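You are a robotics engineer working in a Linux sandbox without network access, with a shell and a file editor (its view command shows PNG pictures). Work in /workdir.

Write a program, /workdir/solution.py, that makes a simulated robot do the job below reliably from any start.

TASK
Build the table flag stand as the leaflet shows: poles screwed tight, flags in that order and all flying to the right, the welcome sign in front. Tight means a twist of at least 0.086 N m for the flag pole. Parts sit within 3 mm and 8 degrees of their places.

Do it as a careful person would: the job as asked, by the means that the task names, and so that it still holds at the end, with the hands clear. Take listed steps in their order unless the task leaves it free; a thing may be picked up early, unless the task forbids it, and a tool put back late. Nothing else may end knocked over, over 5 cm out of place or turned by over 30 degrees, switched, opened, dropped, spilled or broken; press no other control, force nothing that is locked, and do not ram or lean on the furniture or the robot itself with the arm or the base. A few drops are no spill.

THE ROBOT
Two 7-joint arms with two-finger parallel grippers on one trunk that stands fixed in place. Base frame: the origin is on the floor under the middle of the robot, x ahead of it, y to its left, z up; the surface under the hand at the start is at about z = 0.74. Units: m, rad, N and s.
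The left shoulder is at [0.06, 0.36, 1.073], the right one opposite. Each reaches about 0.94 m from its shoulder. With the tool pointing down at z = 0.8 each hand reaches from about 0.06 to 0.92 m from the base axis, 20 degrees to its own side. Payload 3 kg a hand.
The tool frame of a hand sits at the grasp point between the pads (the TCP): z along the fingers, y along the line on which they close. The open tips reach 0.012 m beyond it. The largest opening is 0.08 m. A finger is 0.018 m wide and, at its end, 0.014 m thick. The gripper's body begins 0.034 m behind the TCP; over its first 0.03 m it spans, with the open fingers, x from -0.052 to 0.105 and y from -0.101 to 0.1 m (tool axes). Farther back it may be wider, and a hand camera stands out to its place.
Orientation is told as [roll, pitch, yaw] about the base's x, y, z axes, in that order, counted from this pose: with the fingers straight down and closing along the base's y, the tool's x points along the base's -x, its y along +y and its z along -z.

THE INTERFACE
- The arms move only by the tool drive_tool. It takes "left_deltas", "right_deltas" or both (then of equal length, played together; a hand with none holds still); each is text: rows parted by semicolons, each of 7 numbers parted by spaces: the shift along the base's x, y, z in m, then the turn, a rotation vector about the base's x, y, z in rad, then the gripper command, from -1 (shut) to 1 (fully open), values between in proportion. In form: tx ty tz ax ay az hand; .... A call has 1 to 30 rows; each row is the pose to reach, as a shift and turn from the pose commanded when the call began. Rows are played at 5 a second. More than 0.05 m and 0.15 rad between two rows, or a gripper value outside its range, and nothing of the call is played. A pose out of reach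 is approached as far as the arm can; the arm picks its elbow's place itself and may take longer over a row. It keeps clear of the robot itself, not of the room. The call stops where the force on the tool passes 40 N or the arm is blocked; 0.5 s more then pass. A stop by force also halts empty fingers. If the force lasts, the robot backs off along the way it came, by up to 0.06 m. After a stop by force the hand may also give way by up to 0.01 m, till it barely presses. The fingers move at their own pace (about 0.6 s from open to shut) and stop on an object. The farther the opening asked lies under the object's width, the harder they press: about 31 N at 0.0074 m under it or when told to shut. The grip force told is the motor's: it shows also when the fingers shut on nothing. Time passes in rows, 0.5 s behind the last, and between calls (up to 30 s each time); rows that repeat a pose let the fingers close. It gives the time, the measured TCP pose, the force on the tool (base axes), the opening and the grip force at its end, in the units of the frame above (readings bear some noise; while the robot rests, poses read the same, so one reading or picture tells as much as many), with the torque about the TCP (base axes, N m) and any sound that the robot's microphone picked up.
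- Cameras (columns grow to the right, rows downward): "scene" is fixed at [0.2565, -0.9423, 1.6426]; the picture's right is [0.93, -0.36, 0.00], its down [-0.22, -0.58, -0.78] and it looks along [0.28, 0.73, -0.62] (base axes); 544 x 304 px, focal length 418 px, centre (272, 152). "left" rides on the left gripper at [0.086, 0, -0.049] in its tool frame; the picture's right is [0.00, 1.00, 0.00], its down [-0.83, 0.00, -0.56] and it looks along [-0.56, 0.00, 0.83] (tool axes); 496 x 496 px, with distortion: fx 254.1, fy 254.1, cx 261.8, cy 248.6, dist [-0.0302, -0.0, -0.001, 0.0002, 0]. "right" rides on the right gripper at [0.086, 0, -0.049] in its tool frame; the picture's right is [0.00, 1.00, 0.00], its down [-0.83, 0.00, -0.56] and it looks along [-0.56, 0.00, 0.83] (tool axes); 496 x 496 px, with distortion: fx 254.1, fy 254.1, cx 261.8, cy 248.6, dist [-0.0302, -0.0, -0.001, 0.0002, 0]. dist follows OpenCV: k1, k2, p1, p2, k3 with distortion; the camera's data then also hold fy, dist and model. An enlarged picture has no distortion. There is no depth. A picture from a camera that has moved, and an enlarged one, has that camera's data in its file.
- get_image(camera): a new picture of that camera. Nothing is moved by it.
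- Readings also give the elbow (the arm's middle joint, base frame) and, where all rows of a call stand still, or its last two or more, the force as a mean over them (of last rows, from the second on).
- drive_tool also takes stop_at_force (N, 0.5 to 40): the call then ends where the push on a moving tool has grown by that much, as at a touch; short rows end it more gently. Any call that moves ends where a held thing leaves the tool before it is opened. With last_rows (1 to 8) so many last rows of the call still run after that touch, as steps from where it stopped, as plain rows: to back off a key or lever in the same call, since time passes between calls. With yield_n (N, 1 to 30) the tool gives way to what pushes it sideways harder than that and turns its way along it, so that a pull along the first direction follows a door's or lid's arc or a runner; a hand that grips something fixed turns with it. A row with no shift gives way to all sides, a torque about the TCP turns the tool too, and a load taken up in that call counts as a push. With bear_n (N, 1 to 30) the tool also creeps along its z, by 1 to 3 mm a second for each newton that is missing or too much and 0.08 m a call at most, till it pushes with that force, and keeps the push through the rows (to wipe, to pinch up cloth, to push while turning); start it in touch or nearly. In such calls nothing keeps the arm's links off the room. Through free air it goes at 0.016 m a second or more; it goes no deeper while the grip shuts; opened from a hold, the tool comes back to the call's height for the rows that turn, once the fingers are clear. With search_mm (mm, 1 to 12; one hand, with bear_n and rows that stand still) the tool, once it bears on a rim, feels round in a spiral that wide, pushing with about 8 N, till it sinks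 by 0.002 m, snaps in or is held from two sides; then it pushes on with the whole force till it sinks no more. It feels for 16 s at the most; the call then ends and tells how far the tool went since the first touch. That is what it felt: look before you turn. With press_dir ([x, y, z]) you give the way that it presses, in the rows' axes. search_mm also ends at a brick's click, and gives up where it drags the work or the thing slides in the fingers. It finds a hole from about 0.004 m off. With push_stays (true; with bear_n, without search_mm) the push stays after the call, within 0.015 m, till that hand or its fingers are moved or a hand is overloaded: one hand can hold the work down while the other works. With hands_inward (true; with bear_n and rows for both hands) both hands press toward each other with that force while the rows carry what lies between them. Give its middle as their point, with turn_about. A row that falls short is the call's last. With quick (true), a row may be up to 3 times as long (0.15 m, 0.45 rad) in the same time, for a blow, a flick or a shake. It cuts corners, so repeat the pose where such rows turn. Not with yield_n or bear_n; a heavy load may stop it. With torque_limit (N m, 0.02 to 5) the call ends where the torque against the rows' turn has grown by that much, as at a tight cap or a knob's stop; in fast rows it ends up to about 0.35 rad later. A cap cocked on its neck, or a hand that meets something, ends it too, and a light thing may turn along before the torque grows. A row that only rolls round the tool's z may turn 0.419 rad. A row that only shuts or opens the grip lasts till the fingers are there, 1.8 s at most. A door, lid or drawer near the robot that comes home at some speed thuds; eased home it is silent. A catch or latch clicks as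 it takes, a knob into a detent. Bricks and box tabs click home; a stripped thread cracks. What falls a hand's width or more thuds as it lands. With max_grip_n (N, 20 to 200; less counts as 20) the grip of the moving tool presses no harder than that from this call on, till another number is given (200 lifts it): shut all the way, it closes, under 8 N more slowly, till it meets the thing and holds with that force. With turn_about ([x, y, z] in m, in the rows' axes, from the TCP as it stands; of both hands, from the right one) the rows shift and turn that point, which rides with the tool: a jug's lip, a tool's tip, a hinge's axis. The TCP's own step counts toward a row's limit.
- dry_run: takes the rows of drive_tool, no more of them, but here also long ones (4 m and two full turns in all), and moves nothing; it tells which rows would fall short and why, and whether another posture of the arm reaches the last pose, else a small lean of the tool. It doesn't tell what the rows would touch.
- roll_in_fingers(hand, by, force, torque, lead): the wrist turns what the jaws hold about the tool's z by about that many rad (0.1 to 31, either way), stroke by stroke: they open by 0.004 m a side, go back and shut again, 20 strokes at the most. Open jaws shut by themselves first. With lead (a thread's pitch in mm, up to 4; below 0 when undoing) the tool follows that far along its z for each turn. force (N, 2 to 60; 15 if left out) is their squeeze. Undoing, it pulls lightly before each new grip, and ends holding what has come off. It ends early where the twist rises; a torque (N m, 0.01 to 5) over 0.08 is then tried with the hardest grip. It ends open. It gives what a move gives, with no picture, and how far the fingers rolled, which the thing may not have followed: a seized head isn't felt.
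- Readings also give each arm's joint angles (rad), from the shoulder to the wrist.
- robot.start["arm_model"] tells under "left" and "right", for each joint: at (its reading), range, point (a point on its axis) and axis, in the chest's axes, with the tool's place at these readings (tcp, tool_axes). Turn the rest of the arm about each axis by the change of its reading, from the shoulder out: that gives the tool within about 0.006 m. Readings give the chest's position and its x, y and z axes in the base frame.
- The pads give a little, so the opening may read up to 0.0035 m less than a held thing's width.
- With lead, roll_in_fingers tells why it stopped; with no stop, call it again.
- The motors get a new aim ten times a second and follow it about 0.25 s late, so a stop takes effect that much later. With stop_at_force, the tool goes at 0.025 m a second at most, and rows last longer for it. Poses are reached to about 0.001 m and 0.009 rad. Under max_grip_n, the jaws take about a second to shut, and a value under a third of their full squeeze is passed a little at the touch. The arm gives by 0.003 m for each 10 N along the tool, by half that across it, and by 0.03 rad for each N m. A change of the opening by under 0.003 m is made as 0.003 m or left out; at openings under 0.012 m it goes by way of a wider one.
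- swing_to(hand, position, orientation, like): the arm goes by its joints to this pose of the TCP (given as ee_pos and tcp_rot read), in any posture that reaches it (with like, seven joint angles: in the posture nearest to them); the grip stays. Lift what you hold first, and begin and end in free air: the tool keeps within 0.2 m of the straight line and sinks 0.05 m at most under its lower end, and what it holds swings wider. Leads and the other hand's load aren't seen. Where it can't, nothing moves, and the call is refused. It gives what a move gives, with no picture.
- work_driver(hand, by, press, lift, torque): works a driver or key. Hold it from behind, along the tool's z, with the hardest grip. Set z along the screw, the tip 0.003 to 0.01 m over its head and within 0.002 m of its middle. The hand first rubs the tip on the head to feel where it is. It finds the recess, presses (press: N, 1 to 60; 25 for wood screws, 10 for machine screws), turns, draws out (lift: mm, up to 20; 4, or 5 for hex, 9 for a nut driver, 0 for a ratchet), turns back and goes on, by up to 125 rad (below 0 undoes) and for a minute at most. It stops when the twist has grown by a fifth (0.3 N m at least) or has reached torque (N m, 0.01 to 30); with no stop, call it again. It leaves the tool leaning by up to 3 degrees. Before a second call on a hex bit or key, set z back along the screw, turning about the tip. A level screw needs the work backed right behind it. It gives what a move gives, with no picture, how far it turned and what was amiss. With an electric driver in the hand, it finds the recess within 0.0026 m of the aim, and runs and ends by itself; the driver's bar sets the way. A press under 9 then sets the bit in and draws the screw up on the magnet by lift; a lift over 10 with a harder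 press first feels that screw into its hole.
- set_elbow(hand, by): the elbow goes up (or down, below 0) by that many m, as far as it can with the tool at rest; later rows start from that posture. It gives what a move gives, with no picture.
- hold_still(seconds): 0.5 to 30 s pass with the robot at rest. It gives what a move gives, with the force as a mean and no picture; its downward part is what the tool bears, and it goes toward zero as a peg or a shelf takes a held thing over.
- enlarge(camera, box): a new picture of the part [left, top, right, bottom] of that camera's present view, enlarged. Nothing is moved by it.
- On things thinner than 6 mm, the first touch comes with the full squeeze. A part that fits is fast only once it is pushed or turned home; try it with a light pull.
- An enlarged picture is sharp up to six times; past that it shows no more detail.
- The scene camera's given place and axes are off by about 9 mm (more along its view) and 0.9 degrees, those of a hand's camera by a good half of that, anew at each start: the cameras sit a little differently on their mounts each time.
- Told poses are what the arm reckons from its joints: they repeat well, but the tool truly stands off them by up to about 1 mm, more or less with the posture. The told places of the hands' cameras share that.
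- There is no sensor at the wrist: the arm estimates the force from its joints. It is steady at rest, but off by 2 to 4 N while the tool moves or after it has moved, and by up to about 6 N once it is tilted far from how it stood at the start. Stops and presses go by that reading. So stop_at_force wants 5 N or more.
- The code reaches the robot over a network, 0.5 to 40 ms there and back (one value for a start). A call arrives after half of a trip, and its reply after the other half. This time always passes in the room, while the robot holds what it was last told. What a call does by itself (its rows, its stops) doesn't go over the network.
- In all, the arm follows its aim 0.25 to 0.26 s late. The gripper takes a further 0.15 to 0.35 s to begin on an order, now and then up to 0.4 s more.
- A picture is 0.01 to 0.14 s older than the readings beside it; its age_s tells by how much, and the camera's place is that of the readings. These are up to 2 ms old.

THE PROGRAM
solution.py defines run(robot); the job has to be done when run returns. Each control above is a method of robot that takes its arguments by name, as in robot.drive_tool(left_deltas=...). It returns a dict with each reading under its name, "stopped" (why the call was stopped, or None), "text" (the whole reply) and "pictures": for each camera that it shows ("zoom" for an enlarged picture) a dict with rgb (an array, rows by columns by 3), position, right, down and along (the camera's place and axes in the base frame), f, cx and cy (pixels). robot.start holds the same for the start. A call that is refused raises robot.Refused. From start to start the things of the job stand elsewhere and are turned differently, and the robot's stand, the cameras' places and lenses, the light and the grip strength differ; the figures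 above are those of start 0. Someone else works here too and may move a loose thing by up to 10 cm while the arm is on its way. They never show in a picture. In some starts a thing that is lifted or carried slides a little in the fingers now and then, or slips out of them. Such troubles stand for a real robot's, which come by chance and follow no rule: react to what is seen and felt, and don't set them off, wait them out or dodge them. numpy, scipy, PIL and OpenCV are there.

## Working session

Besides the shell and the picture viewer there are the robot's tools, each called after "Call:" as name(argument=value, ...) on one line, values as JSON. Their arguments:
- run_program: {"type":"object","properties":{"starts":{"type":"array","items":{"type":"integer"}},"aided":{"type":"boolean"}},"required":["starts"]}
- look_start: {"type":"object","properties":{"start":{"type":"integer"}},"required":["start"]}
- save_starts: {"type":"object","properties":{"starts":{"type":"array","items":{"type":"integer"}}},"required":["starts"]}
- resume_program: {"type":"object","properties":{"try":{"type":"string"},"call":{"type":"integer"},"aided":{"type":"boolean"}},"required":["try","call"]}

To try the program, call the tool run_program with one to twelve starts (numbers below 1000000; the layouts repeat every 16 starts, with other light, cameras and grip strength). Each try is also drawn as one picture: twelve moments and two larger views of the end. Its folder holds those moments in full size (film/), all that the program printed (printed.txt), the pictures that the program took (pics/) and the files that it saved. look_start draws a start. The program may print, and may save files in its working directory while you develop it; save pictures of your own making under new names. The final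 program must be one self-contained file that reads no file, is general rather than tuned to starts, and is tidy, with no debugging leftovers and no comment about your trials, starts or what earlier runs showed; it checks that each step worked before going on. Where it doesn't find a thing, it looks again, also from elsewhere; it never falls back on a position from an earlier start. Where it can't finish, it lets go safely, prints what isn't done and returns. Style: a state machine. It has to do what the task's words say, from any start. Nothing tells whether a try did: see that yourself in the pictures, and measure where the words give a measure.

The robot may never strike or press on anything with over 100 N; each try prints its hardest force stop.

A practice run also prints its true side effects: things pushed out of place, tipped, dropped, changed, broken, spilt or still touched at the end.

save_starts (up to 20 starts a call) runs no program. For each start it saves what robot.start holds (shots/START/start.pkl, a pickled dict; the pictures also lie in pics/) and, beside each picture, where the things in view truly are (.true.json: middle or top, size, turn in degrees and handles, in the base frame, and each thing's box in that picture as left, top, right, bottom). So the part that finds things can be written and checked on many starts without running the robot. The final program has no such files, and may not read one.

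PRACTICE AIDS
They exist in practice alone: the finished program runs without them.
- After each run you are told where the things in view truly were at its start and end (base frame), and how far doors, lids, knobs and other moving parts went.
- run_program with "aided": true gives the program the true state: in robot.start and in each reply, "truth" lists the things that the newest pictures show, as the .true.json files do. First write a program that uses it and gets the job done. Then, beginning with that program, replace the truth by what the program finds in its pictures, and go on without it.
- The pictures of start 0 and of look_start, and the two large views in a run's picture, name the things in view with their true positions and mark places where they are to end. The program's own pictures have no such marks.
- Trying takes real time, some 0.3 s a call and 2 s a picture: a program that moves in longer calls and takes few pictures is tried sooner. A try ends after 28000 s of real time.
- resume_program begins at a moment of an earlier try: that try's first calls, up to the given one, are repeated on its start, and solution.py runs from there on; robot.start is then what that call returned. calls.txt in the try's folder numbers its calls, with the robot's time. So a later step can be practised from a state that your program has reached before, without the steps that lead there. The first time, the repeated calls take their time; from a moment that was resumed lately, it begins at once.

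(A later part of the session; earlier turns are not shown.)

```bash
cd /workdir && ls && wc -l src/*.py && cat build.py sub.py o_r.py o_x.py
```

```text
build.py
cal.pkl
dev.py
ed.py
lib0.py
mk.py
mont.py
o_c.py
o_log.py
o_meas.py
o_r.py
o_x.py
o_y.py
pics
runs
shots
solution.py
src
src_bak1
start0
sub.py
t1.py
t10.py
t11.py
t12.py
t13.py
t14.py
t15.py
t16.py
t17.py
t18.py
t19.py
t2.py
t20.py
t21.py
t22.py
t23.py
t24.py
t25.py
t26.py
t27.py
t3.py
t4.py
t5.py
t6.py
t7.py
t8.py
t9.py
tr.py
v
vis0.py
  100 src/a_head.py
   59 src/b_shapes.py
  240 src/c_vision.py
  223 src/d_survey.py
  208 src/e_arm.py
   69 src/f_room.py
  116 src/g_scene.py
  263 src/h_plan.py
  405 src/j_work.py
  283 src/k_job.py
 1966 total
import glob,sys
# build.py [overlay files...] [runs/X/job_N.pkl]
s=''.join(open(f).read() for f in sorted(glob.glob('/workdir/src/*.py')))
for f in sys.argv[1:]:
    s+='\n\n'+('RESUME=(%d,%r)\n'%(int(f[:-4].split('_')[-1]),open(f,'rb').read()) if f.endswith('.pkl') else open(f).read())
open('/workdir/solution.py','w').write(s)
compile(s,'solution.py','exec'); print(len(s.splitlines()),'lines')
def sub(f,a,b):
    f='/workdir/'+f; s=open(f).read(); assert s.count(a)==1,(f,a,s.count(a)); open(f,'w').write(s.replace(a,b))
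STOP=lambda job,e: False
def truth(job,tag):
    o=job.robot._r.get_image(camera='scene'); job.robot.n+=1; T=list(o.get('truth') or [])
    for t in T: print('   T',t['name'],t['centre'],t.get('yaw'),t.get('tilt'))
def beliefs(job):
    for t in job.scene.things:
        if t.kind!='stud': print('   B',t.kind,t.colour or '',t.post,np.round(t.pose.p,3).tolist(),round(math.degrees(t.pose.yaw)),'doubts %d'%t.doubts if t.doubts else '')
SUM=[]
_cs=Worker.check_seat
def check_seat(s,arm,part):
    h,t=_cs(s,arm,part); print('check',part.kind,part.post,round(h*1000,1),round(math.degrees(t),1)); return h,t
Worker.check_seat=check_seat
_ca=Job.calibrate_arm
def calibrate_arm(s,arm): _ca(s,arm); print('cal',arm.name,arm.camera.mend*1000,round(arm.camera.lift*1000,2))
Job.calibrate_arm=calibrate_arm
def step(s):
    st=s.state
    if st in(State.CHOOSE,State.RECOVER,State.FIT,State.TIGHTEN,State.MEND): pickle.dump(dump(s),open('job_%03d.pkl'%s.robot.n,'wb'))
    p=s.plan
    print('== %d %s t%.0f w%.0f'%(s.robot.n,st.name,s.robot.last['clock'],time.time()-T0),*((p.thing.colour or p.thing.kind,s.post,p.arm.name,'%.1f'%p.cost,'fetch' if p.post is None else '') if p.thing and st in(State.TAKE,State.SWING) else ()))
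    if st is State.MEND: SUM.append('%d MEND %s'%(s.robot.n,p.thing.kind))
    try:
        nx=getattr(s,st.value)()
        if st is State.SURVEY:
            pickle.dump(dump((s.views,s.scene)),open('survey_%03d.pkl'%s.robot.n,'wb'))
            if s.setbacks: beliefs(s)
    except (Trouble,s.robot.Refused) as e:
        where=[f.name for f in traceback.extract_tb(e.__traceback__)][2:]
        print('!! %d %s: %s'%(s.robot.n,st.name,e),where); SUM.append('%d %s %s: %s'%(s.robot.n,st.name,p.thing and p.thing.kind,str(e)[:70]))
        print('   text:',[l for l in s.robot.last['text'].split('\n') if not l.startswith(('left_','right_','chest','clock'))],[s.robot.last[h+'_joint angles'] for h in HANDS])
        truth(s,'trouble'); s.setbacks+=1
        if st is State.SURVEY: pickle.dump(dump((s.views,s.scene)),open('survey_%03d.pkl'%s.robot.n,'wb'))
        if STOP(s,e): s.state=State.RECOVER; pickle.dump(dump(s),open('job_%03d.pkl'%s.robot.n,'wb')); return State.END
        return State.RECOVER
    return nx
Job.step=step
def run(robot):
    global T0; T0=time.time()
    job=begin(robot)
    try: job.run()
    finally:
        print('\n'*1+' '*2500); print('SUM',job.robot.n,sum(t.done for t in job.scene.things),'w%.0f'%(time.time()-T0),SUM)
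STOP=lambda job,e: job.setbacks>2 or job.plan.thing is not None and job.plan.thing.kind!='rosette' and 'slipped' in str(e)
```

```bash
cd /workdir && cat src/a_head.py src/b_shapes.py src/c_vision.py
```

```text
"""Builds the table flag stand that the leaflet shows.

The program is a state machine (see Job at the end).  Everything is found with the
two hand cameras: a survey gives rough places, and every grasp and every fit is
measured again from close by, by laying a model's outline onto the pictures.
Lengths are in metres unless a name or a comment says mm.
"""
import collections
import enum
import functools
import itertools
import math

import cv2
import numpy as np
from scipy.optimize import least_squares
from scipy.spatial import ConvexHull, KDTree
from scipy.spatial.transform import Rotation

MM = 0.001
UP = np.array([0.0, 0.0, 1.0])
HANDS = ("left", "right")


# ------------------------------------------------------------------ geometry

def turn(vector):
    """The rotation matrix of a rotation vector."""
    return cv2.Rodrigues(np.asarray(vector, float))[0]


def turn_of(matrix):
    """The rotation vector of a rotation matrix."""
    return Rotation.from_matrix(matrix).as_rotvec()


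def yawed(yaw):
    return turn([0.0, 0.0, yaw])


def tool_frame(yaw=0.0, pitch=0.0, roll=0.0):
    """The tool's axes as columns; with no pitch and roll the fingers point down."""
    return Rotation.from_euler("xyz", [roll, pitch, yaw]).as_matrix() @ np.diag([-1.0, 1.0, -1.0])


def wrap(angle):
    return (angle + math.pi) % (2 * math.pi) - math.pi


def unit(vector):
    return vector / np.linalg.norm(vector)


def flat_distance(a, b):
    return float(np.hypot(a[0] - b[0], a[1] - b[1]))


def at_height(point, z):
    return np.array([point[0], point[1], z], float)


class Pose:
    """A place and a set of axes."""

    def __init__(self, p, R=None):
        self.p = np.array(p, float)
        self.R = np.eye(3) if R is None else np.array(R, float)

    def __call__(self, points):
        return np.asarray(points, float) @ self.R.T + self.p

    def __matmul__(self, other):
        return Pose(self(other.p), self.R @ other.R)

    def inverse(self):
        return Pose(-self.R.T @ self.p, self.R.T)

    def shifted(self, shift):
        return Pose(self.p + shift, self.R)

    def raised(self, height):
        return self.shifted(height * UP)

    def nudged(self, x):
        """Shifted by x[:3] and turned by x[3:], both along its own axes."""
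        return self @ Pose(x[:3], turn(x[3:]))

    @property
    def yaw(self):
        return math.atan2(-self.R[0, 1], self.R[1, 1])

    @property
    def lean(self):
        return math.acos(min(1.0, abs(self.R[2, 2])))



def spun(pose, angle):
    """A pose turned about its own z."""
    return Pose(pose.p, pose.R @ yawed(angle))

# ------------------------------------------------------------------ the parts
# A shape is a list of convex pieces, each given by its corners.

def lathe(*rings, sides=36):
    """A round piece from (radius, height) pairs in mm."""
    a = np.linspace(0, 2 * math.pi, sides, endpoint=False)
    return MM * np.concatenate([np.c_[r * np.cos(a), r * np.sin(a), np.full(sides, z)] for r, z in rings])


def brick(x, y, z):
    """A box from its limits in mm."""
    return MM * np.array(list(itertools.product(x, y, z)), float)


TABLE = 0.74
TABLE_WIDTH = 1.25
ROSETTE_HEIGHT = 9 * MM
ROSETTE = [lathe((17, 0), (17, 7.5), (15.5, 9))]
BALL_HEIGHT = 22.8 * MM
FINIAL = [lathe((6.6, 0), (6.6, 14), (4.6, 16)),
          lathe(*[(8 * math.cos(a), 22.8 + 8 * math.sin(a)) for a in np.linspace(-1.5, 1.5, 17)])]
POLE_LENGTH = 185 * MM
SHOULDER_HEIGHT = 115 * MM
POLE = [lathe((8, 0), (8, 28), (6, 32)), lathe((5.9, 32), (5.9, 115)), lathe((2.8, 115), (2.8, 182.6), (1.7, 185))]
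FLAG_HEIGHT = 56 * MM
FLAG = [lathe((5.65, 0), (5.65, 56)), brick((5, 85), (-0.7, 0.7), (0, 56))]
SIGN_HEIGHT = 36 * MM
SIGN = [brick((-60, 60), (-1.5, 1.5), (0, 36))]
SIGN_IN_SLOT = [brick((-60, 60), (-1.5, 1.5), (10, 36))]
SIGN_EDGE = [brick((-60, 60), (-1.5, 1.5), (36,))]

# The base's frame lies on its top face: x to the right and y to the back, seen from the front.
BASE = [brick((-190, 190), (-45, 45), (-30, 0))]
BASE_TOP = TABLE + 30 * MM
STUD_HEIGHT = 19.2 * MM
STUD = [lathe((3, 0), (3, 17.4), (2, 19.2))]
STUD_PLACES = MM * np.array([[x, 8.0, 0.0] for x in (-150, -50, 50, 150)])
THREAD_TURN = 25.0      # in rad, from where a pole rests on its stud until it is down
SLOT_PLACE = MM * np.array([0.0, -31.0, 0.0])
SLOT_DEPTH = 10 * MM
SLOT = [brick((-61, 61), (-2.1, 2.1), (0,))]

BLOCK = [brick((-70, 70), (-70, 70), (-6, 24))]
BLOCK_TOP = TABLE + 30 * MM
BLOCK_FLOOR = TABLE + 6 * MM
BLOCK_HOLES = MM * np.array([[x, y, 0.0] for x in (-35, 35) for y in (-35, 35)])

# The rack's frame lies at the foot of its first flag, with x along the flags and y to the back.
RACK = [brick((-25, 115), (-68, 143), (-16, -2))]
RACK_TOP = TABLE + 16 * MM
PEG_PITCH = 40 * MM
SIGN_IN_RACK = MM * np.array([45.0, -45.0, -10.0])

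# As the leaflet shows them, from left to right.
FLAG_ORDER = ("blue", "yellow", "red", "green")

# Tints as (log red/green, log green/blue), counted from the grey of the table.
FLAG_TINTS = {"green": (-0.75, 0.48), "red": (1.08, 0.08), "yellow": (0.26, 1.42), "blue": (-0.33, -0.56)}

# ------------------------------------------------------------------ pictures

CAMERA_TILT = math.atan2(0.562, 0.827)
MOUNT = Pose([0.086, 0.0, -0.049], np.array([[0, 1, 0],
                                             [-math.cos(CAMERA_TILT), 0, -math.sin(CAMERA_TILT)],
                                             [-math.sin(CAMERA_TILT), 0, math.cos(CAMERA_TILT)]]).T)


class Camera:
    """What has been learned about one hand's camera."""

    def __init__(self):
        self.mend = np.zeros(6)     # from its told pose to its true one
        self.lift = 0.0             # added to the arm's heights, so that the table is at TABLE
        self.grey = np.zeros(3)     # the tints that it gives to the table
        self.calibrated = False


class View:
    """One undistorted picture of a hand camera."""

    def __init__(self, picture, camera, opening=0.08):
        self.rgb = picture["rgb"]
        self.camera = camera
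        self.opening = opening
        self.carried = []           # the pieces of what the hand held
        self.f = picture["f"]
        self.centre = np.array([picture["cx"], picture["cy"]]) - 0.5
        axes = np.array([picture["right"], picture["down"], picture["along"]]).T
        self.told = Pose(picture["position"], Rotation.from_matrix(axes).as_matrix())
        self.size = self.rgb.shape[1], self.rgb.shape[0]

    @property
    def eye(self):
        return self.told.nudged(self.camera.mend).raised(self.camera.lift)

    @property
    def tool(self):
        return (self.told @ MOUNT.inverse()).raised(self.camera.lift)

    def project(self, points, eye=None):
        eye = eye or self.eye
        q = (np.asarray(points) - eye.p) @ eye.R
        return self.f * q[..., :2] / np.maximum(q[..., 2:], 0.005) + self.centre

    def ray(self, pixel):
        return self.eye.R @ np.r_[(np.asarray(pixel) - self.centre) / self.f, 1.0]

    def on_level(self, pixel, z):
        """Where the ray through a pixel meets the level z."""
        ray, origin = self.ray(pixel), self.eye.p
        return origin + ray * (z - origin[2]) / ray[2]

    def scale(self, point):
        """Pixels per metre at a point."""
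        eye = self.eye
        return self.f / max(0.02, (point - eye.p) @ eye.R[:, 2])

    def tints(self, blur=1.0):
        """Maps of log red/green, log green/blue and log brightness, counted from the table's."""
        logs = np.log(cv2.GaussianBlur(self.rgb.astype(np.float32), (0, 0), blur) + 8)
        grey = self.camera.grey.astype(np.float32)
        return logs[..., 0] - logs[..., 1] - grey[0], logs[..., 1] - logs[..., 2] - grey[1], logs[..., 1] - grey[2]

    def cover(self, pieces):
        """The mask of the pixels that convex pieces (in the base frame) cover."""
        mask = np.zeros(self.rgb.shape[:2], np.uint8)
        for piece in pieces:
            hull = cv2.convexHull(np.clip(self.project(piece), -2e4, 2e4).astype(np.float32))
            cv2.fillConvexPoly(mask, np.round(16 * hull).astype(np.int32), 1, shift=4)
        return mask

    def hand_pieces(self):
        """The fingers and the gripper's body, a little too large, in the base frame."""
        half = self.opening / 2 / MM
        pieces = [brick((-32, 32), (-105, 105), (-45, -33))]
        for side in (-1, 1):
            pieces.append(brick((-10.5, 10.5), side * (half + np.array([-1.5, 16])), (-13, 13.5)))
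            pieces.append(np.r_[brick((-11, 11), side * (half + np.array([5, 18])), (-5,)),
                                brick((-13, 13), side * (half + np.array([3, 30])), (-36, -24))])
        tool = self.tool
        return [tool(piece) for piece in pieces]


def ramp(value, low, high):
    return np.clip((value - low) / (high - low), 0, 1)


def brass(a, b, light):
    return np.minimum(b, 1.0)


def steel(a, b, light):
    return light - 1.5 * np.clip(b, -0.1, 0.4)


def likeness(tint):
    """A feature that is highest where the picture has this tint."""
    return lambda a, b, light: -np.minimum(np.hypot(a - tint[0], b - tint[1]), 0.8)


def outline(view, pieces, hidden, step=3.0):
    """Points along the visible outline of convex pieces: where they are in space, and their normals in the picture."""
    blocked = view.cover(pieces) | hidden
    points, normals = [], []
    for piece in pieces:
        pixels = view.project(piece)
        corners = cv2.convexHull(pixels.astype(np.float32), returnPoints=False)[:, 0]
        following = np.roll(corners, -1)
        edge = pixels[following] - pixels[corners]
        length = np.linalg.norm(edge, axis=1) + 1e-9
        way = np.r_[0, np.cumsum(length)]
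        along = np.arange(step / 2, way[-1], max(step, way[-1] / 1500))
        k = np.searchsorted(way, along) - 1
        share = ((along - way[k]) / length[k])[:, None]
        point = piece[corners[k]] * (1 - share) + piece[following[k]] * share
        normal = np.c_[edge[k, 1], -edge[k, 0]] / length[k, None]
        outside = np.round(view.project(point) + 2 * normal).astype(int)
        seen = np.all((outside > 4) & (outside < np.array(view.size) - 5), axis=1)
        seen[seen] = blocked[outside[seen, 1], outside[seen, 0]] == 0
        points.append(point[seen])
        normals.append(normal[seen])
    return np.concatenate(points), np.concatenate(normals)


def best_overlay(feature, pixels, normals, reach, stretch):
    """An outline's pixels, shifted by up to reach and stretched by up to that share, where they lie best on edges."""
    smooth = cv2.GaussianBlur(cv2.pyrDown(feature), (0, 0), 0.7)
    slope = np.dstack([cv2.Sobel(smooth, -1, 1, 0), cv2.Sobel(smooth, -1, 0, 1)]) / 16
    slope /= np.linalg.norm(slope, axis=2, keepdims=True) + 0.02
    rarity = 1 / (((normals @ normals[::4].T) ** 4).mean(1) + 0.05)    # so that the ends of a slim shape count, too
    inward = -normals * rarity[:, None] / rarity.sum()
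    reach = max(1, round(reach / 2))
    border = reach + 60
    slope = cv2.copyMakeBorder(slope, *[border] * 4, cv2.BORDER_CONSTANT)
    offsets = np.arange(-reach, reach + 1) / reach
    dislike = 0.03 * (offsets[:, None] ** 2 + offsets ** 2)
    spokes = pixels - pixels.mean(0)
    count = min(6, int(stretch * np.abs(spokes).max() / 3))
    tries = []
    for share in np.linspace(-1, 1, 2 * count + 1) * bool(count):
        stretched = pixels + share * min(stretch, 0.2) * spokes
        spots = np.round(stretched / 2).astype(int) + border
        low, high = spots.min(0), spots.max(0) + 1
        template = np.zeros((high[1] - low[1], high[0] - low[0], 2), np.float32)
        np.add.at(template, (spots[:, 1] - low[1], spots[:, 0] - low[0]), inward)
        window = slope[low[1] - reach:high[1] + reach, low[0] - reach:high[0] + reach]
        _, score, _, corner = cv2.minMaxLoc(cv2.matchTemplate(window, template, cv2.TM_CCORR) - dislike)
        tries.append((score - 0.02 * share ** 2, stretched + 2 * (np.array(corner) - reach)))
    return max(tries, key=lambda scored: scored[0])[1]


def nearest_edges(feature, pixels, normals, reach):
    """How far along each normal the feature falls off most steeply, and by how much."""
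    steps = np.arange(-reach - 1.5, reach + 1.6, 0.5)
    spots = (pixels[:, None] + normals[:, None] * steps[:, None]).astype(np.float32)
    profile = cv2.remap(feature, spots[..., 0], spots[..., 1], cv2.INTER_CUBIC, borderMode=cv2.BORDER_REPLICATE)
    fall = profile[:, :-4] - profile[:, 4:]
    k = fall[:, 1:-1].argmax(1) + 1
    before, peak, after = (fall[np.arange(len(k)), k + j] for j in (-1, 0, 1))
    return steps[k + 2] + 0.5 * np.clip(0.5 * (before - after) / np.minimum(before - 2 * peak + after, -1e-6), -1, 1), peak


def fit(views, shape, guess, feature, spread, reach, behind=(), pivot=(0, 0, 0)):
    """Lays a shape's outline onto pictures.

    spread tells how far (mm, mrad) the pose may differ from the guess, along and about the guess's own
    axes through the pivot; reach is how far off the guess may look; behind lists pieces that hide the shape.
    Returns the pose and, of the worst picture, the share of the outline that has an edge under it.
    """
    spread = np.maximum(np.array(spread, float), 1e-3)
    maps = [feature(*view.tints()).astype(np.float32) for view in views]
    eyes = [view.eye for view in views]
    masks = [cv2.dilate(view.cover(view.hand_pieces() + list(behind)), np.ones((7, 7), np.uint8)) for view in views]
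    anchor = guess @ Pose(pivot)

    def posed(x):
        return anchor.nudged(x[:6] * spread * MM) @ Pose(pivot).inverse()

    def misfit(x, matches):
        pose = posed(x)
        gaps = [weight * (((view.project(pose(own), eye) - spots) * normals).sum(1) + x[6])
                for view, eye, (own, normals, spots, weight) in zip(views, eyes, matches)]
        return np.concatenate(gaps)

    x, quality = np.zeros(7), 0.0
    for window in (None, 7, 4, 3, 3):
        pose, matches, shares = posed(x), [], []
        for view, picture, mask in zip(views, maps, masks):
            points, normals = outline(view, [pose(piece) for piece in shape], mask)
            if len(points) < 12:
                return guess, 0.0
            pixels, scale = view.project(points), view.scale(points.mean(0))
            if window is None:
                depth = min(reach, MM * np.linalg.norm(spread[:3] * (view.eye.R[:, 2] @ guess.R)))
                spots = best_overlay(picture, pixels, normals, reach * scale, depth * scale / view.f)
                weight = np.ones(len(pixels))
            else:
                grain = max(1.0, 0.18 * MM * scale)
                offset, strength = nearest_edges(picture, pixels, normals, round(window * grain))
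                spots = pixels + normals * offset[:, None]
                miss = (offset - x[6]) / grain
                weight = ramp(strength, 0.02, 0.10) / np.sqrt(1 + (miss / (0.35 * window)) ** 2)
                shares.append(np.mean((strength > 0.04) & (np.abs(miss) < 1.6)))
            matches.append((pose.inverse()(points), normals, spots, weight * min(1.0, 6 / math.sqrt(len(points)))))
        x = least_squares(lambda y: np.r_[misfit(y, matches), y], x, max_nfev=8).x
        quality = min(shares, default=0.0)
    return posed(x), float(quality)


def calibrate(camera, groups, shape, place, screens):
    """Finds a camera's true place on the hand from pictures of one standing part.

    The pictures of a group share the arm's posture, and so its small error.
    Returns whether the pictures agree with each other; the camera is changed only if they do.
    """
    middle = np.concatenate(shape).mean(0)
    sights = []
    for number, views in enumerate(groups):
        for view in views:
            pose, quality = fit([view], shape, Pose(place), brass, (30, 30, 10, 0, 0, 0), 25 * MM, screens)
            if quality > 0.7:
                sights.append((number, view, view.project(pose(middle)), view.scale(place) * MM))
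    if len(sights) < sum(map(len, groups)) - 1:
        return False

    def misses(x):
        errors = MM * x[9:].reshape(-1, 3)
        return np.concatenate([(view.project(place + middle + MM * x[6:9] + errors[number],
                                             view.told.nudged(MM * x[:6])) - pixel) / scale
                               for number, view, pixel, scale in sights])

    weights = np.r_[[1 / 8] * 3, [1 / 12] * 3, 1 / 30, 1 / 30, 1 / 5, [1 / 0.2] * (3 * len(groups))]
    x = least_squares(lambda y: np.r_[misses(y) / 0.07, y * weights], np.zeros(len(weights))).x
    camera.calibrated = np.abs(misses(x)).max() < 0.6
    if camera.calibrated:
        camera.mend, camera.lift = MM * x[:6], -MM * x[8]
    return camera.calibrated
```

```bash
cd /workdir && cat src/d_survey.py src/e_arm.py src/f_room.py
```

```text
# ------------------------------------------------------------------ the survey

class Survey:
    """Pictures of the whole table, fused into maps seen from above, one level at a time."""

    CELL = 2.5 * MM
    CORNER = np.array([0.22, -0.70])
    SIZE = (360, 620)

    def __init__(self, views):
        self.views = views
        self.tints = [view.tints(0.7) for view in views]
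        self.clear = [1 - cv2.dilate(view.cover(view.hand_pieces() + view.carried), np.ones((31, 31), np.uint8))
                      for view in views]
        self.x, self.y = (self.CORNER[k] + self.CELL * index for k, index in enumerate(np.indices(self.SIZE)))

    def hide(self, pieces):
        """Leaves out what these pieces cover, so that tall things cast no ghosts."""
        for view, clear in zip(self.views, self.clear):
            clear[cv2.dilate(view.cover(pieces), np.ones((9, 9), np.uint8)) > 0] = 0

    def level(self, z, *memberships):
        """For each membership function, its mean over the pictures that show each cell at height z."""
        cells = np.dstack([self.x, self.y, np.full(self.SIZE, z)])
        sums = np.zeros((len(memberships) + 1,) + self.SIZE, np.float32)
        for view, tints, clear in zip(self.views, self.tints, self.clear):
            u, v = np.moveaxis(np.clip(view.project(cells), -9, 999).astype(np.float32), 2, 0)
            nearness = (0.3 ** 2 / ((cells - view.eye.p) ** 2).sum(2)) ** 2
            weight = cv2.remap(clear, u, v, cv2.INTER_NEAREST) * nearness
            sums[-1] += weight
            for k, membership in enumerate(memberships):
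                sums[k] += weight * cv2.remap(membership(*tints).astype(np.float32), u, v, cv2.INTER_LINEAR)
        return sums[:-1] / (sums[-1] + 1e-4)

    def mean_over(self, level, inside, radius, yaw=0.0):
        """A map's mean round each cell, over the offsets (x, y in a frame turned by yaw) that inside accepts."""
        n = round(radius / self.CELL)
        dx, dy = (np.indices((2 * n + 1, 2 * n + 1)) - n) * self.CELL
        kernel = inside(dx * math.cos(yaw) + dy * math.sin(yaw), dy * math.cos(yaw) - dx * math.sin(yaw))
        return cv2.filter2D(level, -1, (kernel / kernel.sum()).astype(np.float32), borderType=cv2.BORDER_CONSTANT)

    def over_ring(self, level, inner, outer):
        return self.mean_over(level, lambda x, y: (np.hypot(x, y) >= inner) & (np.hypot(x, y) <= outer), outer)

    def peak(self, score):
        cell = np.unravel_index(score.argmax(), score.shape)
        return np.array([self.x[cell], self.y[cell], TABLE]), float(score[cell])

    def best_pose(self, score_map, yaws):
        """The pose and the score of the highest peak of score_map(yaw)."""
        yaw = max(yaws, key=lambda angle: score_map(angle).max())
        yaw = max(yaw + np.radians(np.arange(-3, 3.1, 1)), key=lambda angle: score_map(angle).max())
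        place, value = self.peak(score_map(yaw))
        return Pose(place, yawed(yaw)), value

    def slab(self, inner, outer, half_x, half_y, yaw):
        """How well a rectangle round each cell holds the map inner and is framed by the map outer."""
        def grown(by):
            return lambda x, y: (np.abs(x) < half_x + by) & (np.abs(y) < half_y + by)

        radius = math.hypot(half_x, half_y) + 0.03
        frame = self.mean_over(outer, lambda x, y: grown(0.018)(x, y) & ~grown(0.002)(x, y), radius, yaw)
        return self.mean_over(inner, grown(0), radius, yaw) * (0.2 + frame)

    def within(self, place, radius):
        return np.hypot(self.x - place[0], self.y - place[1]) < radius

    def floors(self, fixtures):
        """The levels that a part can rest on, each with the mask of its cells."""
        floors, bare = [], np.ones(self.SIZE, bool)
        for fixture in fixtures:
            inside = fixture.covers(np.dstack([self.x, self.y, np.zeros(self.SIZE)]))
            floors.append((fixture.top, inside))
            bare &= ~inside
        return [(TABLE, bare)] + floors

    def loose_parts(self, fixtures):
        """The places of the rosettes and of the standing finials, each list with the clearest first."""
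        found = []
        taken = np.zeros(self.SIZE, bool)
        for height, core, ring, least in ((7 * MM, 13 * MM, (23 * MM, 30 * MM), 0.62), (21 * MM, 5 * MM, (15 * MM, 22 * MM), 0.4)):
            score, floor = np.zeros(self.SIZE), np.zeros(self.SIZE)
            for z, inside in self.floors(fixtures):
                metal, bare = self.level(z + height, is_brass, is_table)
                if z > TABLE:
                    metal, bare = self.level(z + height, is_bright_brass, lambda *tints: 1 - is_bright_brass(*tints))
                score += inside * self.over_ring(metal, 0, core) * ramp(self.over_ring(bare, *ring), 0.3, 0.75)
                floor[inside] = z
            places = []
            while len(places) < len(STUD_PLACES):
                place, value = self.peak(np.where(taken, 0, score))
                if value < least:
                    break
                places.append(at_height(place, floor[self.within(place, MM)][0]))
                taken |= self.within(place, core + 14 * MM)
            found.append(places)
        return found

    def moved(self, fixture):
        """The new pose of a base, block or rack if it has been moved, else None."""
        corners = fixture.shape[0]
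        middle, half = fixture.pose @ Pose(corners.mean(0)), np.ptp(corners, axis=0) / 2
        wood, bare = self.level(fixture.top, is_dark_wood if fixture.kind == "base" else is_light_wood, is_table)

        def score(yaw, radius=0.13):
            return self.within(middle.p, radius) * self.slab(wood, bare, half[0], half[1], yaw)

        pose, value = self.best_pose(score, middle.yaw + np.radians(np.arange(-36, 37, 6)))
        if value < 1.08 * score(middle.yaw, 4 * MM).max() + 0.02:
            return None
        return Pose(at_height(pose.p, middle.p[2]), pose.R) @ Pose(-corners.mean(0))

    def base(self):
        wood, bare, light = self.level(BASE_TOP, is_dark_wood, is_table, lambda a, b, light: light)
        pose, value = self.best_pose(lambda yaw: self.slab(wood, bare, 0.19, 0.045, yaw), np.radians(np.arange(0, 180, 6)))
        if value < 0.5:
            return None
        pose = Pose(at_height(pose.p, BASE_TOP), pose.R)

        def slot_depth(candidate):
            across = SLOT_PLACE[1] + MM * np.arange(-12, 11, 2.0)
            points = candidate(np.array([[(x, y, 0) for x in np.linspace(-0.05, 0.05, 21)] for y in across]))
            cells = ((points[..., :2] - self.CORNER) / self.CELL).astype(np.float32)
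            profile = cv2.remap(light, cells[..., 1], cells[..., 0], cv2.INTER_LINEAR).mean(1)
            return np.max(np.minimum(profile[:-6], profile[6:]) - profile[3:-3])

        return max(pose, Pose(pose.p, pose.R @ yawed(math.pi)), key=slot_depth)

    def block(self):
        """The block that holds the poles, and the places of the poles that stand in it."""
        wood, bare = self.level(BLOCK_TOP, is_light_wood, is_table)
        metal = np.minimum(*(self.level(BLOCK_TOP + height, is_brass)[0] for height in (0.015, 0.04)))

        def score(yaw):
            feet = self.mean_over(metal, lambda x, y: np.hypot(np.abs(x) - 0.035, np.abs(y) - 0.035) < 0.006, 0.06, yaw)
            return self.slab(wood, bare, 0.07, 0.07, yaw) * (1 + 2 * feet)

        pose, value = self.best_pose(score, np.radians(np.arange(-45, 45, 6)))
        if value < 0.8:
            return None, []
        pose = Pose(at_height(pose.p, BLOCK_FLOOR), pose.R)
        return pose, [place for place in pose(BLOCK_HOLES)
                      if metal[self.within(place, 0.008)].max() > 0.6]

    def flags(self):
        """The flags in the rack, by colour: the foot of the sleeve, with x toward the free end."""
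        members = [lambda a, b, light, tint=tint: ramp(np.hypot(a - tint[0], b - tint[1]), 0.5, 0.3)
                   for tint in FLAG_TINTS.values()]
        high = self.level(RACK_TOP + FLAG_HEIGHT - 4 * MM, *members)
        over = self.level(RACK_TOP + FLAG_HEIGHT + 14 * MM, *members)
        maps = dict(zip(FLAG_TINTS, high * (1 - 0.8 * over)))
        anchor, _ = self.peak(self.over_ring(maps["green"], 0, 0.05) * self.over_ring(maps["red"], 0, 0.1))
        near = self.within(anchor, 0.18)

        def panels(yaw):
            return {colour: self.peak(near * self.mean_over(
                level, lambda x, y: (np.abs(x) < 0.045) & (np.abs(y) < 0.004), 0.046, yaw)) for colour, level in maps.items()}

        yaw = max(np.radians(np.arange(-150, -29, 3)), key=lambda angle: sum(v for _, v in panels(angle).values()))
        return {colour: Pose(at_height(place, RACK_TOP), yawed(yaw)) @ Pose([-39.5 * MM, 0, 0])
                for colour, (place, value) in panels(yaw).items() if value > 0.2}

    def wall(self):
        """Points on the wall that runs along the table's left edge; the right edge is the one that shows well."""
        bare = self.level(TABLE, is_table)[0][(self.x[:, 0] > 0.35) & (self.x[:, 0] < 0.6)].mean(0)
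        y = self.y[0, np.argmax(bare > 0.5)] + TABLE_WIDTH
        return np.array([(x, y, z) for x in np.arange(0.2, 1.0, 0.025) for z in np.arange(TABLE, 1.4, 0.025)])

    def clutter(self, known):
        """Points on the walls of whatever else borders on the bare table, leaving out the known pieces."""
        self.hide(known)
        other, paper = self.level(TABLE, lambda *tints: 1 - is_table(*tints), is_paper)
        other = (cv2.GaussianBlur(other, (0, 0), 1.5) > 0.55).astype(np.uint8)
        other = cv2.morphologyEx(other, cv2.MORPH_OPEN, np.ones((5, 5), np.uint8))
        other = cv2.morphologyEx(other, cv2.MORPH_CLOSE, np.ones((7, 7), np.uint8))
        count, labels, stats, _ = cv2.connectedComponentsWithStats(other)
        large = (stats[:, cv2.CC_STAT_AREA] > 1500) & (np.arange(count) > 0)
        other = large[labels].astype(np.uint8)
        rim = other > cv2.erode(other, np.ones((3, 3), np.uint8))
        leaflet = self.over_ring(paper * other, 0, 0.025) > 0.4 * self.over_ring(np.float32(other), 0, 0.025)
        return np.array([(*(self.CORNER + self.CELL * (cell + 1.5) + (0.45 * height * leaflet[tuple(cell)], 0)), TABLE + height)
                         for cell in np.unique(np.argwhere(rim) // 4, axis=0) * 4 for height in np.arange(0.005, 0.13, 0.02)])


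def is_table(a, b, light):
    return ramp(np.hypot(a, 0.7 * b), 0.16, 0.08) * ramp(light, 0.34, 0.24)


def is_paper(a, b, light):
    return ramp(np.hypot(a, 0.7 * b), 0.16, 0.08) * ramp(light, 0.24, 0.34)


def is_brass(a, b, light):
    return ramp(b, 0.3, 0.55) * ramp(np.abs(a - 0.2), 0.5, 0.35)


def is_bright_brass(a, b, light):
    """Brass, as against light wood."""
    return ramp(b, 0.5, 0.75) * ramp(np.abs(a - 0.2), 0.5, 0.35)


def is_dark_wood(a, b, light):
    return ramp(a, 0.06, 0.14) * ramp(b - a, 0.1, 0.02) * ramp(a, 0.8, 0.6)


def is_light_wood(a, b, light):
    return ramp(a, 0.08, 0.15) * ramp(b, 0.15, 0.25) * ramp(b - a, -0.02, 0.06)


def table_tint(views):
    """The tints that a camera gives to the table: the commonest ones in the middle of the work area."""
    cells = np.array([(x, y, TABLE) for x in np.arange(0.35, 0.85, 0.01) for y in np.arange(-0.25, 0.45, 0.01)])
    samples = []
    for view in views:
        u, v = np.round(view.project(cells)).astype(int).T
        seen = (u >= 0) & (u < view.size[0]) & (v >= 0) & (v < 0.7 * view.size[1])
        samples.append(np.dstack(view.tints(2.0))[v[seen], u[seen]] + view.camera.grey)
    samples = np.concatenate(samples)
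    tint = np.median(samples, 0)
    for radius in (0.15, 0.08):
        tint = np.median(samples[np.linalg.norm((samples - tint)[:, :2], axis=1) < radius], 0)
    return tint


# ------------------------------------------------------------------ the arms

UPPER_ARM, FOREARM, HAND_LENGTH = 0.327, 0.393, 0.207


class Trouble(Exception):
    """A step did not go as it should; the job looks again and has another try."""


class Arm:
    """One arm with its gripper and its camera.  Its poses are told in the frame that the camera sees."""

    TRAVEL, NEAR, GENTLE, CREEP = 40 * MM, 15 * MM, 4 * MM, 1 * MM      # lengths of a row
    OPEN = 0.08

    def __init__(self, robot, name):
        self.robot, self.name = robot, name
        self.side = 1 if name == "left" else -1
        self.shoulder = np.array([0.06, 0.36 * self.side, 1.073])
        self.camera = Camera()
        self.skew = np.zeros(6)     # from the told pose of the tool to the one that its camera is told at
        self.asked = self.OPEN      # the opening last asked for
        self.loaded = False         # whether a part should be in the fingers
        self.shunned = []           # poses at which something has gone wrong
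        self.reply = robot.start

    def reading(self, key):
        return np.array(self.reply[f"{self.name}_{key}"], float)

    @property
    def told(self):
        roll, pitch, yaw = self.reading("tcp_rot")
        return Pose(self.reading("ee_pos"), tool_frame(yaw, pitch, roll))

    @property
    def pose(self):
        told = self.told
        return Pose(told.p + self.skew[:3], turn(self.skew[3:]) @ told.R).raised(self.camera.lift)

    @property
    def opening(self):
        return float(self.reading("opening"))

    def holds(self):
        return self.asked == 0 and self.opening > 0.45 * MM

    # -------- reach

    def azimuth(self, point):
        return math.atan2(point[1] - self.shoulder[1], point[0] - self.shoulder[0])

    def twist(self, pose):
        """A pose's tilt (a rotation vector) and how far its last joint is from the middle of its range."""
        axis = np.cross(-UP, pose.R[:, 2])
        tilt = axis / (np.linalg.norm(axis) + 1e-12) * math.acos(np.clip(-pose.R[2, 2], -1, 1))
        yaw = Pose(pose.p, turn(-tilt) @ pose.R).yaw
        return tilt, wrap(yaw - self.azimuth(pose.p) + self.side * math.pi / 4)

    def twisted(self, point, tilt, twist):
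        return Pose(point, turn(tilt) @ tool_frame(twist + self.azimuth(point) - self.side * math.pi / 4))

    def wrist(self, pose, forearm=None):
        """The wrist's centre; it lies beside the tool's axis, on the side that the forearm comes from."""
        along = pose.R[:, 2]
        flange = pose.p - HAND_LENGTH * along
        back = self.shoulder - flange if forearm is None else forearm
        return flange + 0.088 * unit(back - (back @ along) * along)

    def posture(self, pose):
        """The wrist, the forearm's axis from there, and the elbow, when the elbow is as high as it can be."""
        wrist = self.wrist(pose)
        for _ in range(2):
            way, length = unit(self.shoulder - wrist), np.linalg.norm(self.shoulder - wrist)
            out = unit(UP - way[2] * way)
            angle = math.acos(min(1.0, (FOREARM ** 2 + length ** 2 - UPPER_ARM ** 2) / (2 * FOREARM * length)))
            forearm = math.cos(angle + 0.212) * way + math.sin(angle + 0.212) * out
            wrist = self.wrist(pose, forearm)
        return wrist, forearm, wrist + FOREARM * (math.cos(angle) * way + math.sin(angle) * out)

    def joints(self, pose):
        """The joint angles that give an upright pose, with the elbow as high as it can be."""
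        wrist, forearm, elbow = self.posture(pose)
        heading = self.azimuth(wrist)
        ahead = yawed(heading)[:, 0]
        lean = math.atan2((elbow - self.shoulder) @ ahead, elbow[2] - self.shoulder[2]) - 0.255
        slope = math.atan2(forearm[2], -forearm @ ahead)
        return [-self.side * heading, lean, 0.0, math.pi / 2 + slope - lean, 0.0, math.pi / 2 - slope,
                self.side * self.twist(pose)[1] - math.pi / 4]

    def slack(self, pose):
        """How much farther the arm could stretch at this pose."""
        return 0.712 - np.linalg.norm(self.wrist(pose) - self.shoulder)

    def pulled_in(self, pose):
        """The pose, moved level toward the shoulder as far as it takes to reach it with ease."""
        inward = unit(at_height(self.shoulder - pose.p, 0))
        for _ in range(60):
            if self.slack(pose) > 4 * MM:
                break
            pose = pose.shifted(5 * MM * inward)
        return pose

    def upright(self, pose):
        return self.pulled_in(self.twisted(pose.p, np.zeros(3), self.twist(pose)[1]))

    # -------- moving

    def call(self, control, **arguments):
        """Uses one of the robot's controls; returns why it was stopped, or None."""
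        self.reply = control(**arguments)
        signs = {"leant on": "it touched something", "out of reach": "it fell short"}
        stop = self.reply["stopped"] or next((why for sign, why in signs.items() if sign in self.reply["text"]), None)
        if self.loaded and (not self.holds() or "left the tool" in (stop or "")):
            raise Trouble(f"the part has slipped out of the {self.name} hand")
        return stop

    def line(self, start, goal, step):
        """The poses of the rows along a straight line, turning the way that the last joint can."""
        (tilt, twist), (last_tilt, last_twist) = self.twist(start), self.twist(goal)
        first_yaw, last_yaw = twist + self.azimuth(start.p), last_twist + self.azimuth(goal.p)
        angle = abs(last_yaw - first_yaw) + np.linalg.norm(last_tilt - tilt)
        count = max(1, math.ceil(np.linalg.norm(goal.p - start.p) / step - 1e-6), math.ceil(angle / 0.13))
        poses = []
        for share in np.arange(1, count + 1) / count:
            point = start.p + share * (goal.p - start.p)
            poses.append(self.twisted(point, tilt + share * (last_tilt - tilt),
                                      first_yaw + share * (last_yaw - first_yaw) - self.azimuth(point)))
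        return poses

    def rows(self, start, poses):
        grip = 2 * self.asked / self.OPEN - 1
        return "; ".join(" ".join(f"{value:.6f}" for value in (*(pose.p - start.p), *turn_of(pose.R @ start.R.T), grip))
                         for pose in poses)

    def play(self, poses, **options):
        """Drives through the poses; returns why it was stopped, or None."""
        start = self.pose
        for first in range(0, len(poses), 22):
            batch = poses[first:first + 22]
            stop = self.call(self.robot.drive_tool, **{f"{self.name}_deltas": self.rows(start, batch)}, **options)
            if stop:
                return stop
            start = batch[-1]
        return None

    def follow(self, poses, **options):
        """Drives through poses that should be free."""
        goal = poses[-1]
        stop = self.play(poses + [goal], **options)
        if not stop and 2.5 * MM < np.linalg.norm(self.pose.p - goal.p) < 25 * MM:
            stop = self.play(self.line(self.pose, goal, self.NEAR) + [goal], **options)
        if stop or np.linalg.norm(self.pose.p - goal.p) > 5 * MM:
            raise Trouble(f"the {self.name} arm did not arrive ({stop or 'it fell short'})")

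    def move(self, goal, step=NEAR, **options):
        self.follow(self.line(self.pose, goal, step), **options)

    def settle(self, goal, within=0.4 * MM, point=(0, 0, 0)):
        """Corrects what the last move has left at a point of the tool; by halves, since small moves overshoot."""
        for _ in range(4):
            pose = self.pose
            angle = turn_of(goal.R @ pose.R.T)
            if np.linalg.norm((goal(point) - pose(point)) * (1, 1, 0.5)) < within and np.linalg.norm(angle) < 0.008:
                return
            self.move(Pose(pose.p + 0.6 * (goal.p - pose.p), turn(0.6 * angle) @ pose.R))

    def feel(self, shift, step=CREEP, force=7):
        """Goes straight on until it touches something; returns whether it did."""
        start = self.pose
        return self.play(self.line(start, start.shifted(shift), step), stop_at_force=force) is not None

    def jaws(self, opening, **options):
        self.asked = opening
        self.play([self.pose] * 5, **options)

    def swing_to(self, goal):
        """Goes by the joints to an upright pose in free air.  This also undoes the drift of the elbow."""
        stop = self.call(self.robot.swing_to, hand=self.name, position=goal.p.tolist(),
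                         orientation=[0.0, 0.0, goal.yaw], like=self.joints(goal))
        if stop:
            raise Trouble(f"the {self.name} arm did not arrive ({stop})")

    def can_follow(self, poses):
        """Asks the robot whether it could drive along these poses."""
        spots = poses[::-math.ceil(len(poses) / 30)][::-1]
        answer = self.robot.dry_run(**{f"{self.name}_deltas": self.rows(self.pose, spots)})
        return not answer.get(f"{self.name} hand would fall short")

    # -------- looking

    def picture(self, box):
        picture = self.robot.enlarge(camera=self.name, box=[round(edge) for edge in box])["pictures"]["zoom"]
        view = View(picture, self.camera, self.opening)
        tool, told = view.told @ MOUNT.inverse(), self.told
        self.skew = np.r_[tool.p - told.p, turn_of(tool.R @ told.R.T)]
        return view

    def look(self, points, margin):
        """A picture of some points and what lies within the margin round them."""
        seen = (self.pose @ MOUNT).nudged(self.camera.mend).inverse()(np.atleast_2d(points))
        depth = np.maximum(seen[:, 2:], 0.02)
        pixels, rim = 254 * seen[:, :2] / depth + (262, 249), 254 * margin / depth
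        low, high = (pixels - rim).min(0), (pixels + rim).max(0)
        half = np.clip((high - low).max() / 2, 42, 247)
        middle = np.clip((low + high) / 2, half, 495 - half)
        return self.picture([*(middle - half), *(middle + half)])


# ------------------------------------------------------------------ keeping clear

def skin(shape, spacing=6 * MM):
    """Points all over a shape's surface."""
    points = []
    for piece in shape:
        for corners in piece[ConvexHull(piece, qhull_options="QJ").simplices]:
            count = math.ceil(np.linalg.norm(corners - np.roll(corners, 1, 0), axis=1).max() / spacing * 1.5)
            shares = np.array([(i, j, count - i - j) for i in range(count + 1) for j in range(count + 1 - i)]) / count
            points.append(shares @ corners)
    points = np.concatenate(points)
    points = points[np.argsort(-points[:, 2])]
    return points[np.unique(np.floor(points / spacing), axis=0, return_index=True)[1]]


BODY_BOXES = MM * np.array([[(-24, -101, -70), (24, 101, -34)], [(-31, -102, -135), (31, 102, -70)],
                            [(-52, -18, -90), (-20, 18, -41)], [(24, -9, -100), (75, 9, -55)],
                            [(70, -17, -88), (108, 17, -40)]])


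def finger_boxes(opening):
    inner = opening / 2 / MM
    boxes = np.array([[(-9, inner, -12), (9, inner + 14, 12)], [(-11, inner, -34), (11, inner + 26, -12)]])
    return MM * np.concatenate([boxes, np.sort(boxes * (1, -1, 1), axis=1)])


def box_gap(pose, boxes, points):
    """The least distance from boxes in the tool's frame to the points and to the table."""
    own = pose.inverse()(points)
    gap = min(np.linalg.norm(own - np.clip(own, low, high), axis=1).min(initial=1.0) for low, high in boxes)
    return min(gap, pose.p[2] + (boxes * pose.R[2]).min(1).sum(1).min() - TABLE)


def link_gap(arm, pose, points):
    """The least distance from the wrist and the forearm to the points."""
    wrist, forearm, elbow = arm.posture(pose)
    along = pose.R[:, 2]
    flange, fork = pose.p - HAND_LENGTH * along, wrist + 0.19 * forearm
    inward = arm.side * np.cross(unit(wrist - flange), along)
    rods = [(flange + 0.07 * along, flange - 0.04 * along, 0.048), (flange, wrist, 0.052), (fork, elbow, 0.062),
            (wrist + 0.082 * inward, fork + 0.035 * inward, 0.05), (wrist + 0.03 * inward, fork, 0.04)]
    gaps = []
    for a, b, radius in rods:
        share = np.clip((points - a) @ (b - a) / ((b - a) @ (b - a)), 0, 1)
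        gaps.append(np.linalg.norm(points - a - share[:, None] * (b - a), axis=1).min(initial=1.0) - radius)
    return min(gaps)


def effort(arm, poses, opening, points):
    """How awkward it is for an arm to take these poses among the points: the worst one counts, inf if it can't."""
    worst = 0.0
    twists = [arm.twist(pose) for pose in poses]
    slacks = [arm.slack(pose) for pose in poses]
    if min(slacks) < 0 or max(slacks) > 0.45 or max(abs(twist) for _, twist in twists) > 2.5:
        return math.inf
    for pose, (tilt, twist), slack in zip(poses, twists, slacks):
        distance = np.linalg.norm(points - pose.p, axis=1)
        near = points[distance < 0.2]
        links = link_gap(arm, pose, points[points[:, 2] > TABLE + 0.05])
        body = min(box_gap(pose, BODY_BOXES, near), links / 2 - 4 * MM)     # the arm picks its posture itself
        fingers = box_gap(pose, finger_boxes(opening), near)
        if body < 3 * MM or fingers < 0.5 * MM:
            return math.inf
        worst = max(worst, 3 * math.exp(-body / 0.012) + math.exp(-fingers / 0.005) + math.exp(-slack / 0.012)
                    + 0.04 * twist ** 2 + np.linalg.norm(tilt))
    return worst + sum(1.5 for pose in arm.shunned if flat_distance(pose.p, poses[0].p) < 0.07
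                       and np.linalg.norm(turn_of(pose.R.T @ poses[0].R)) < 0.45)
```

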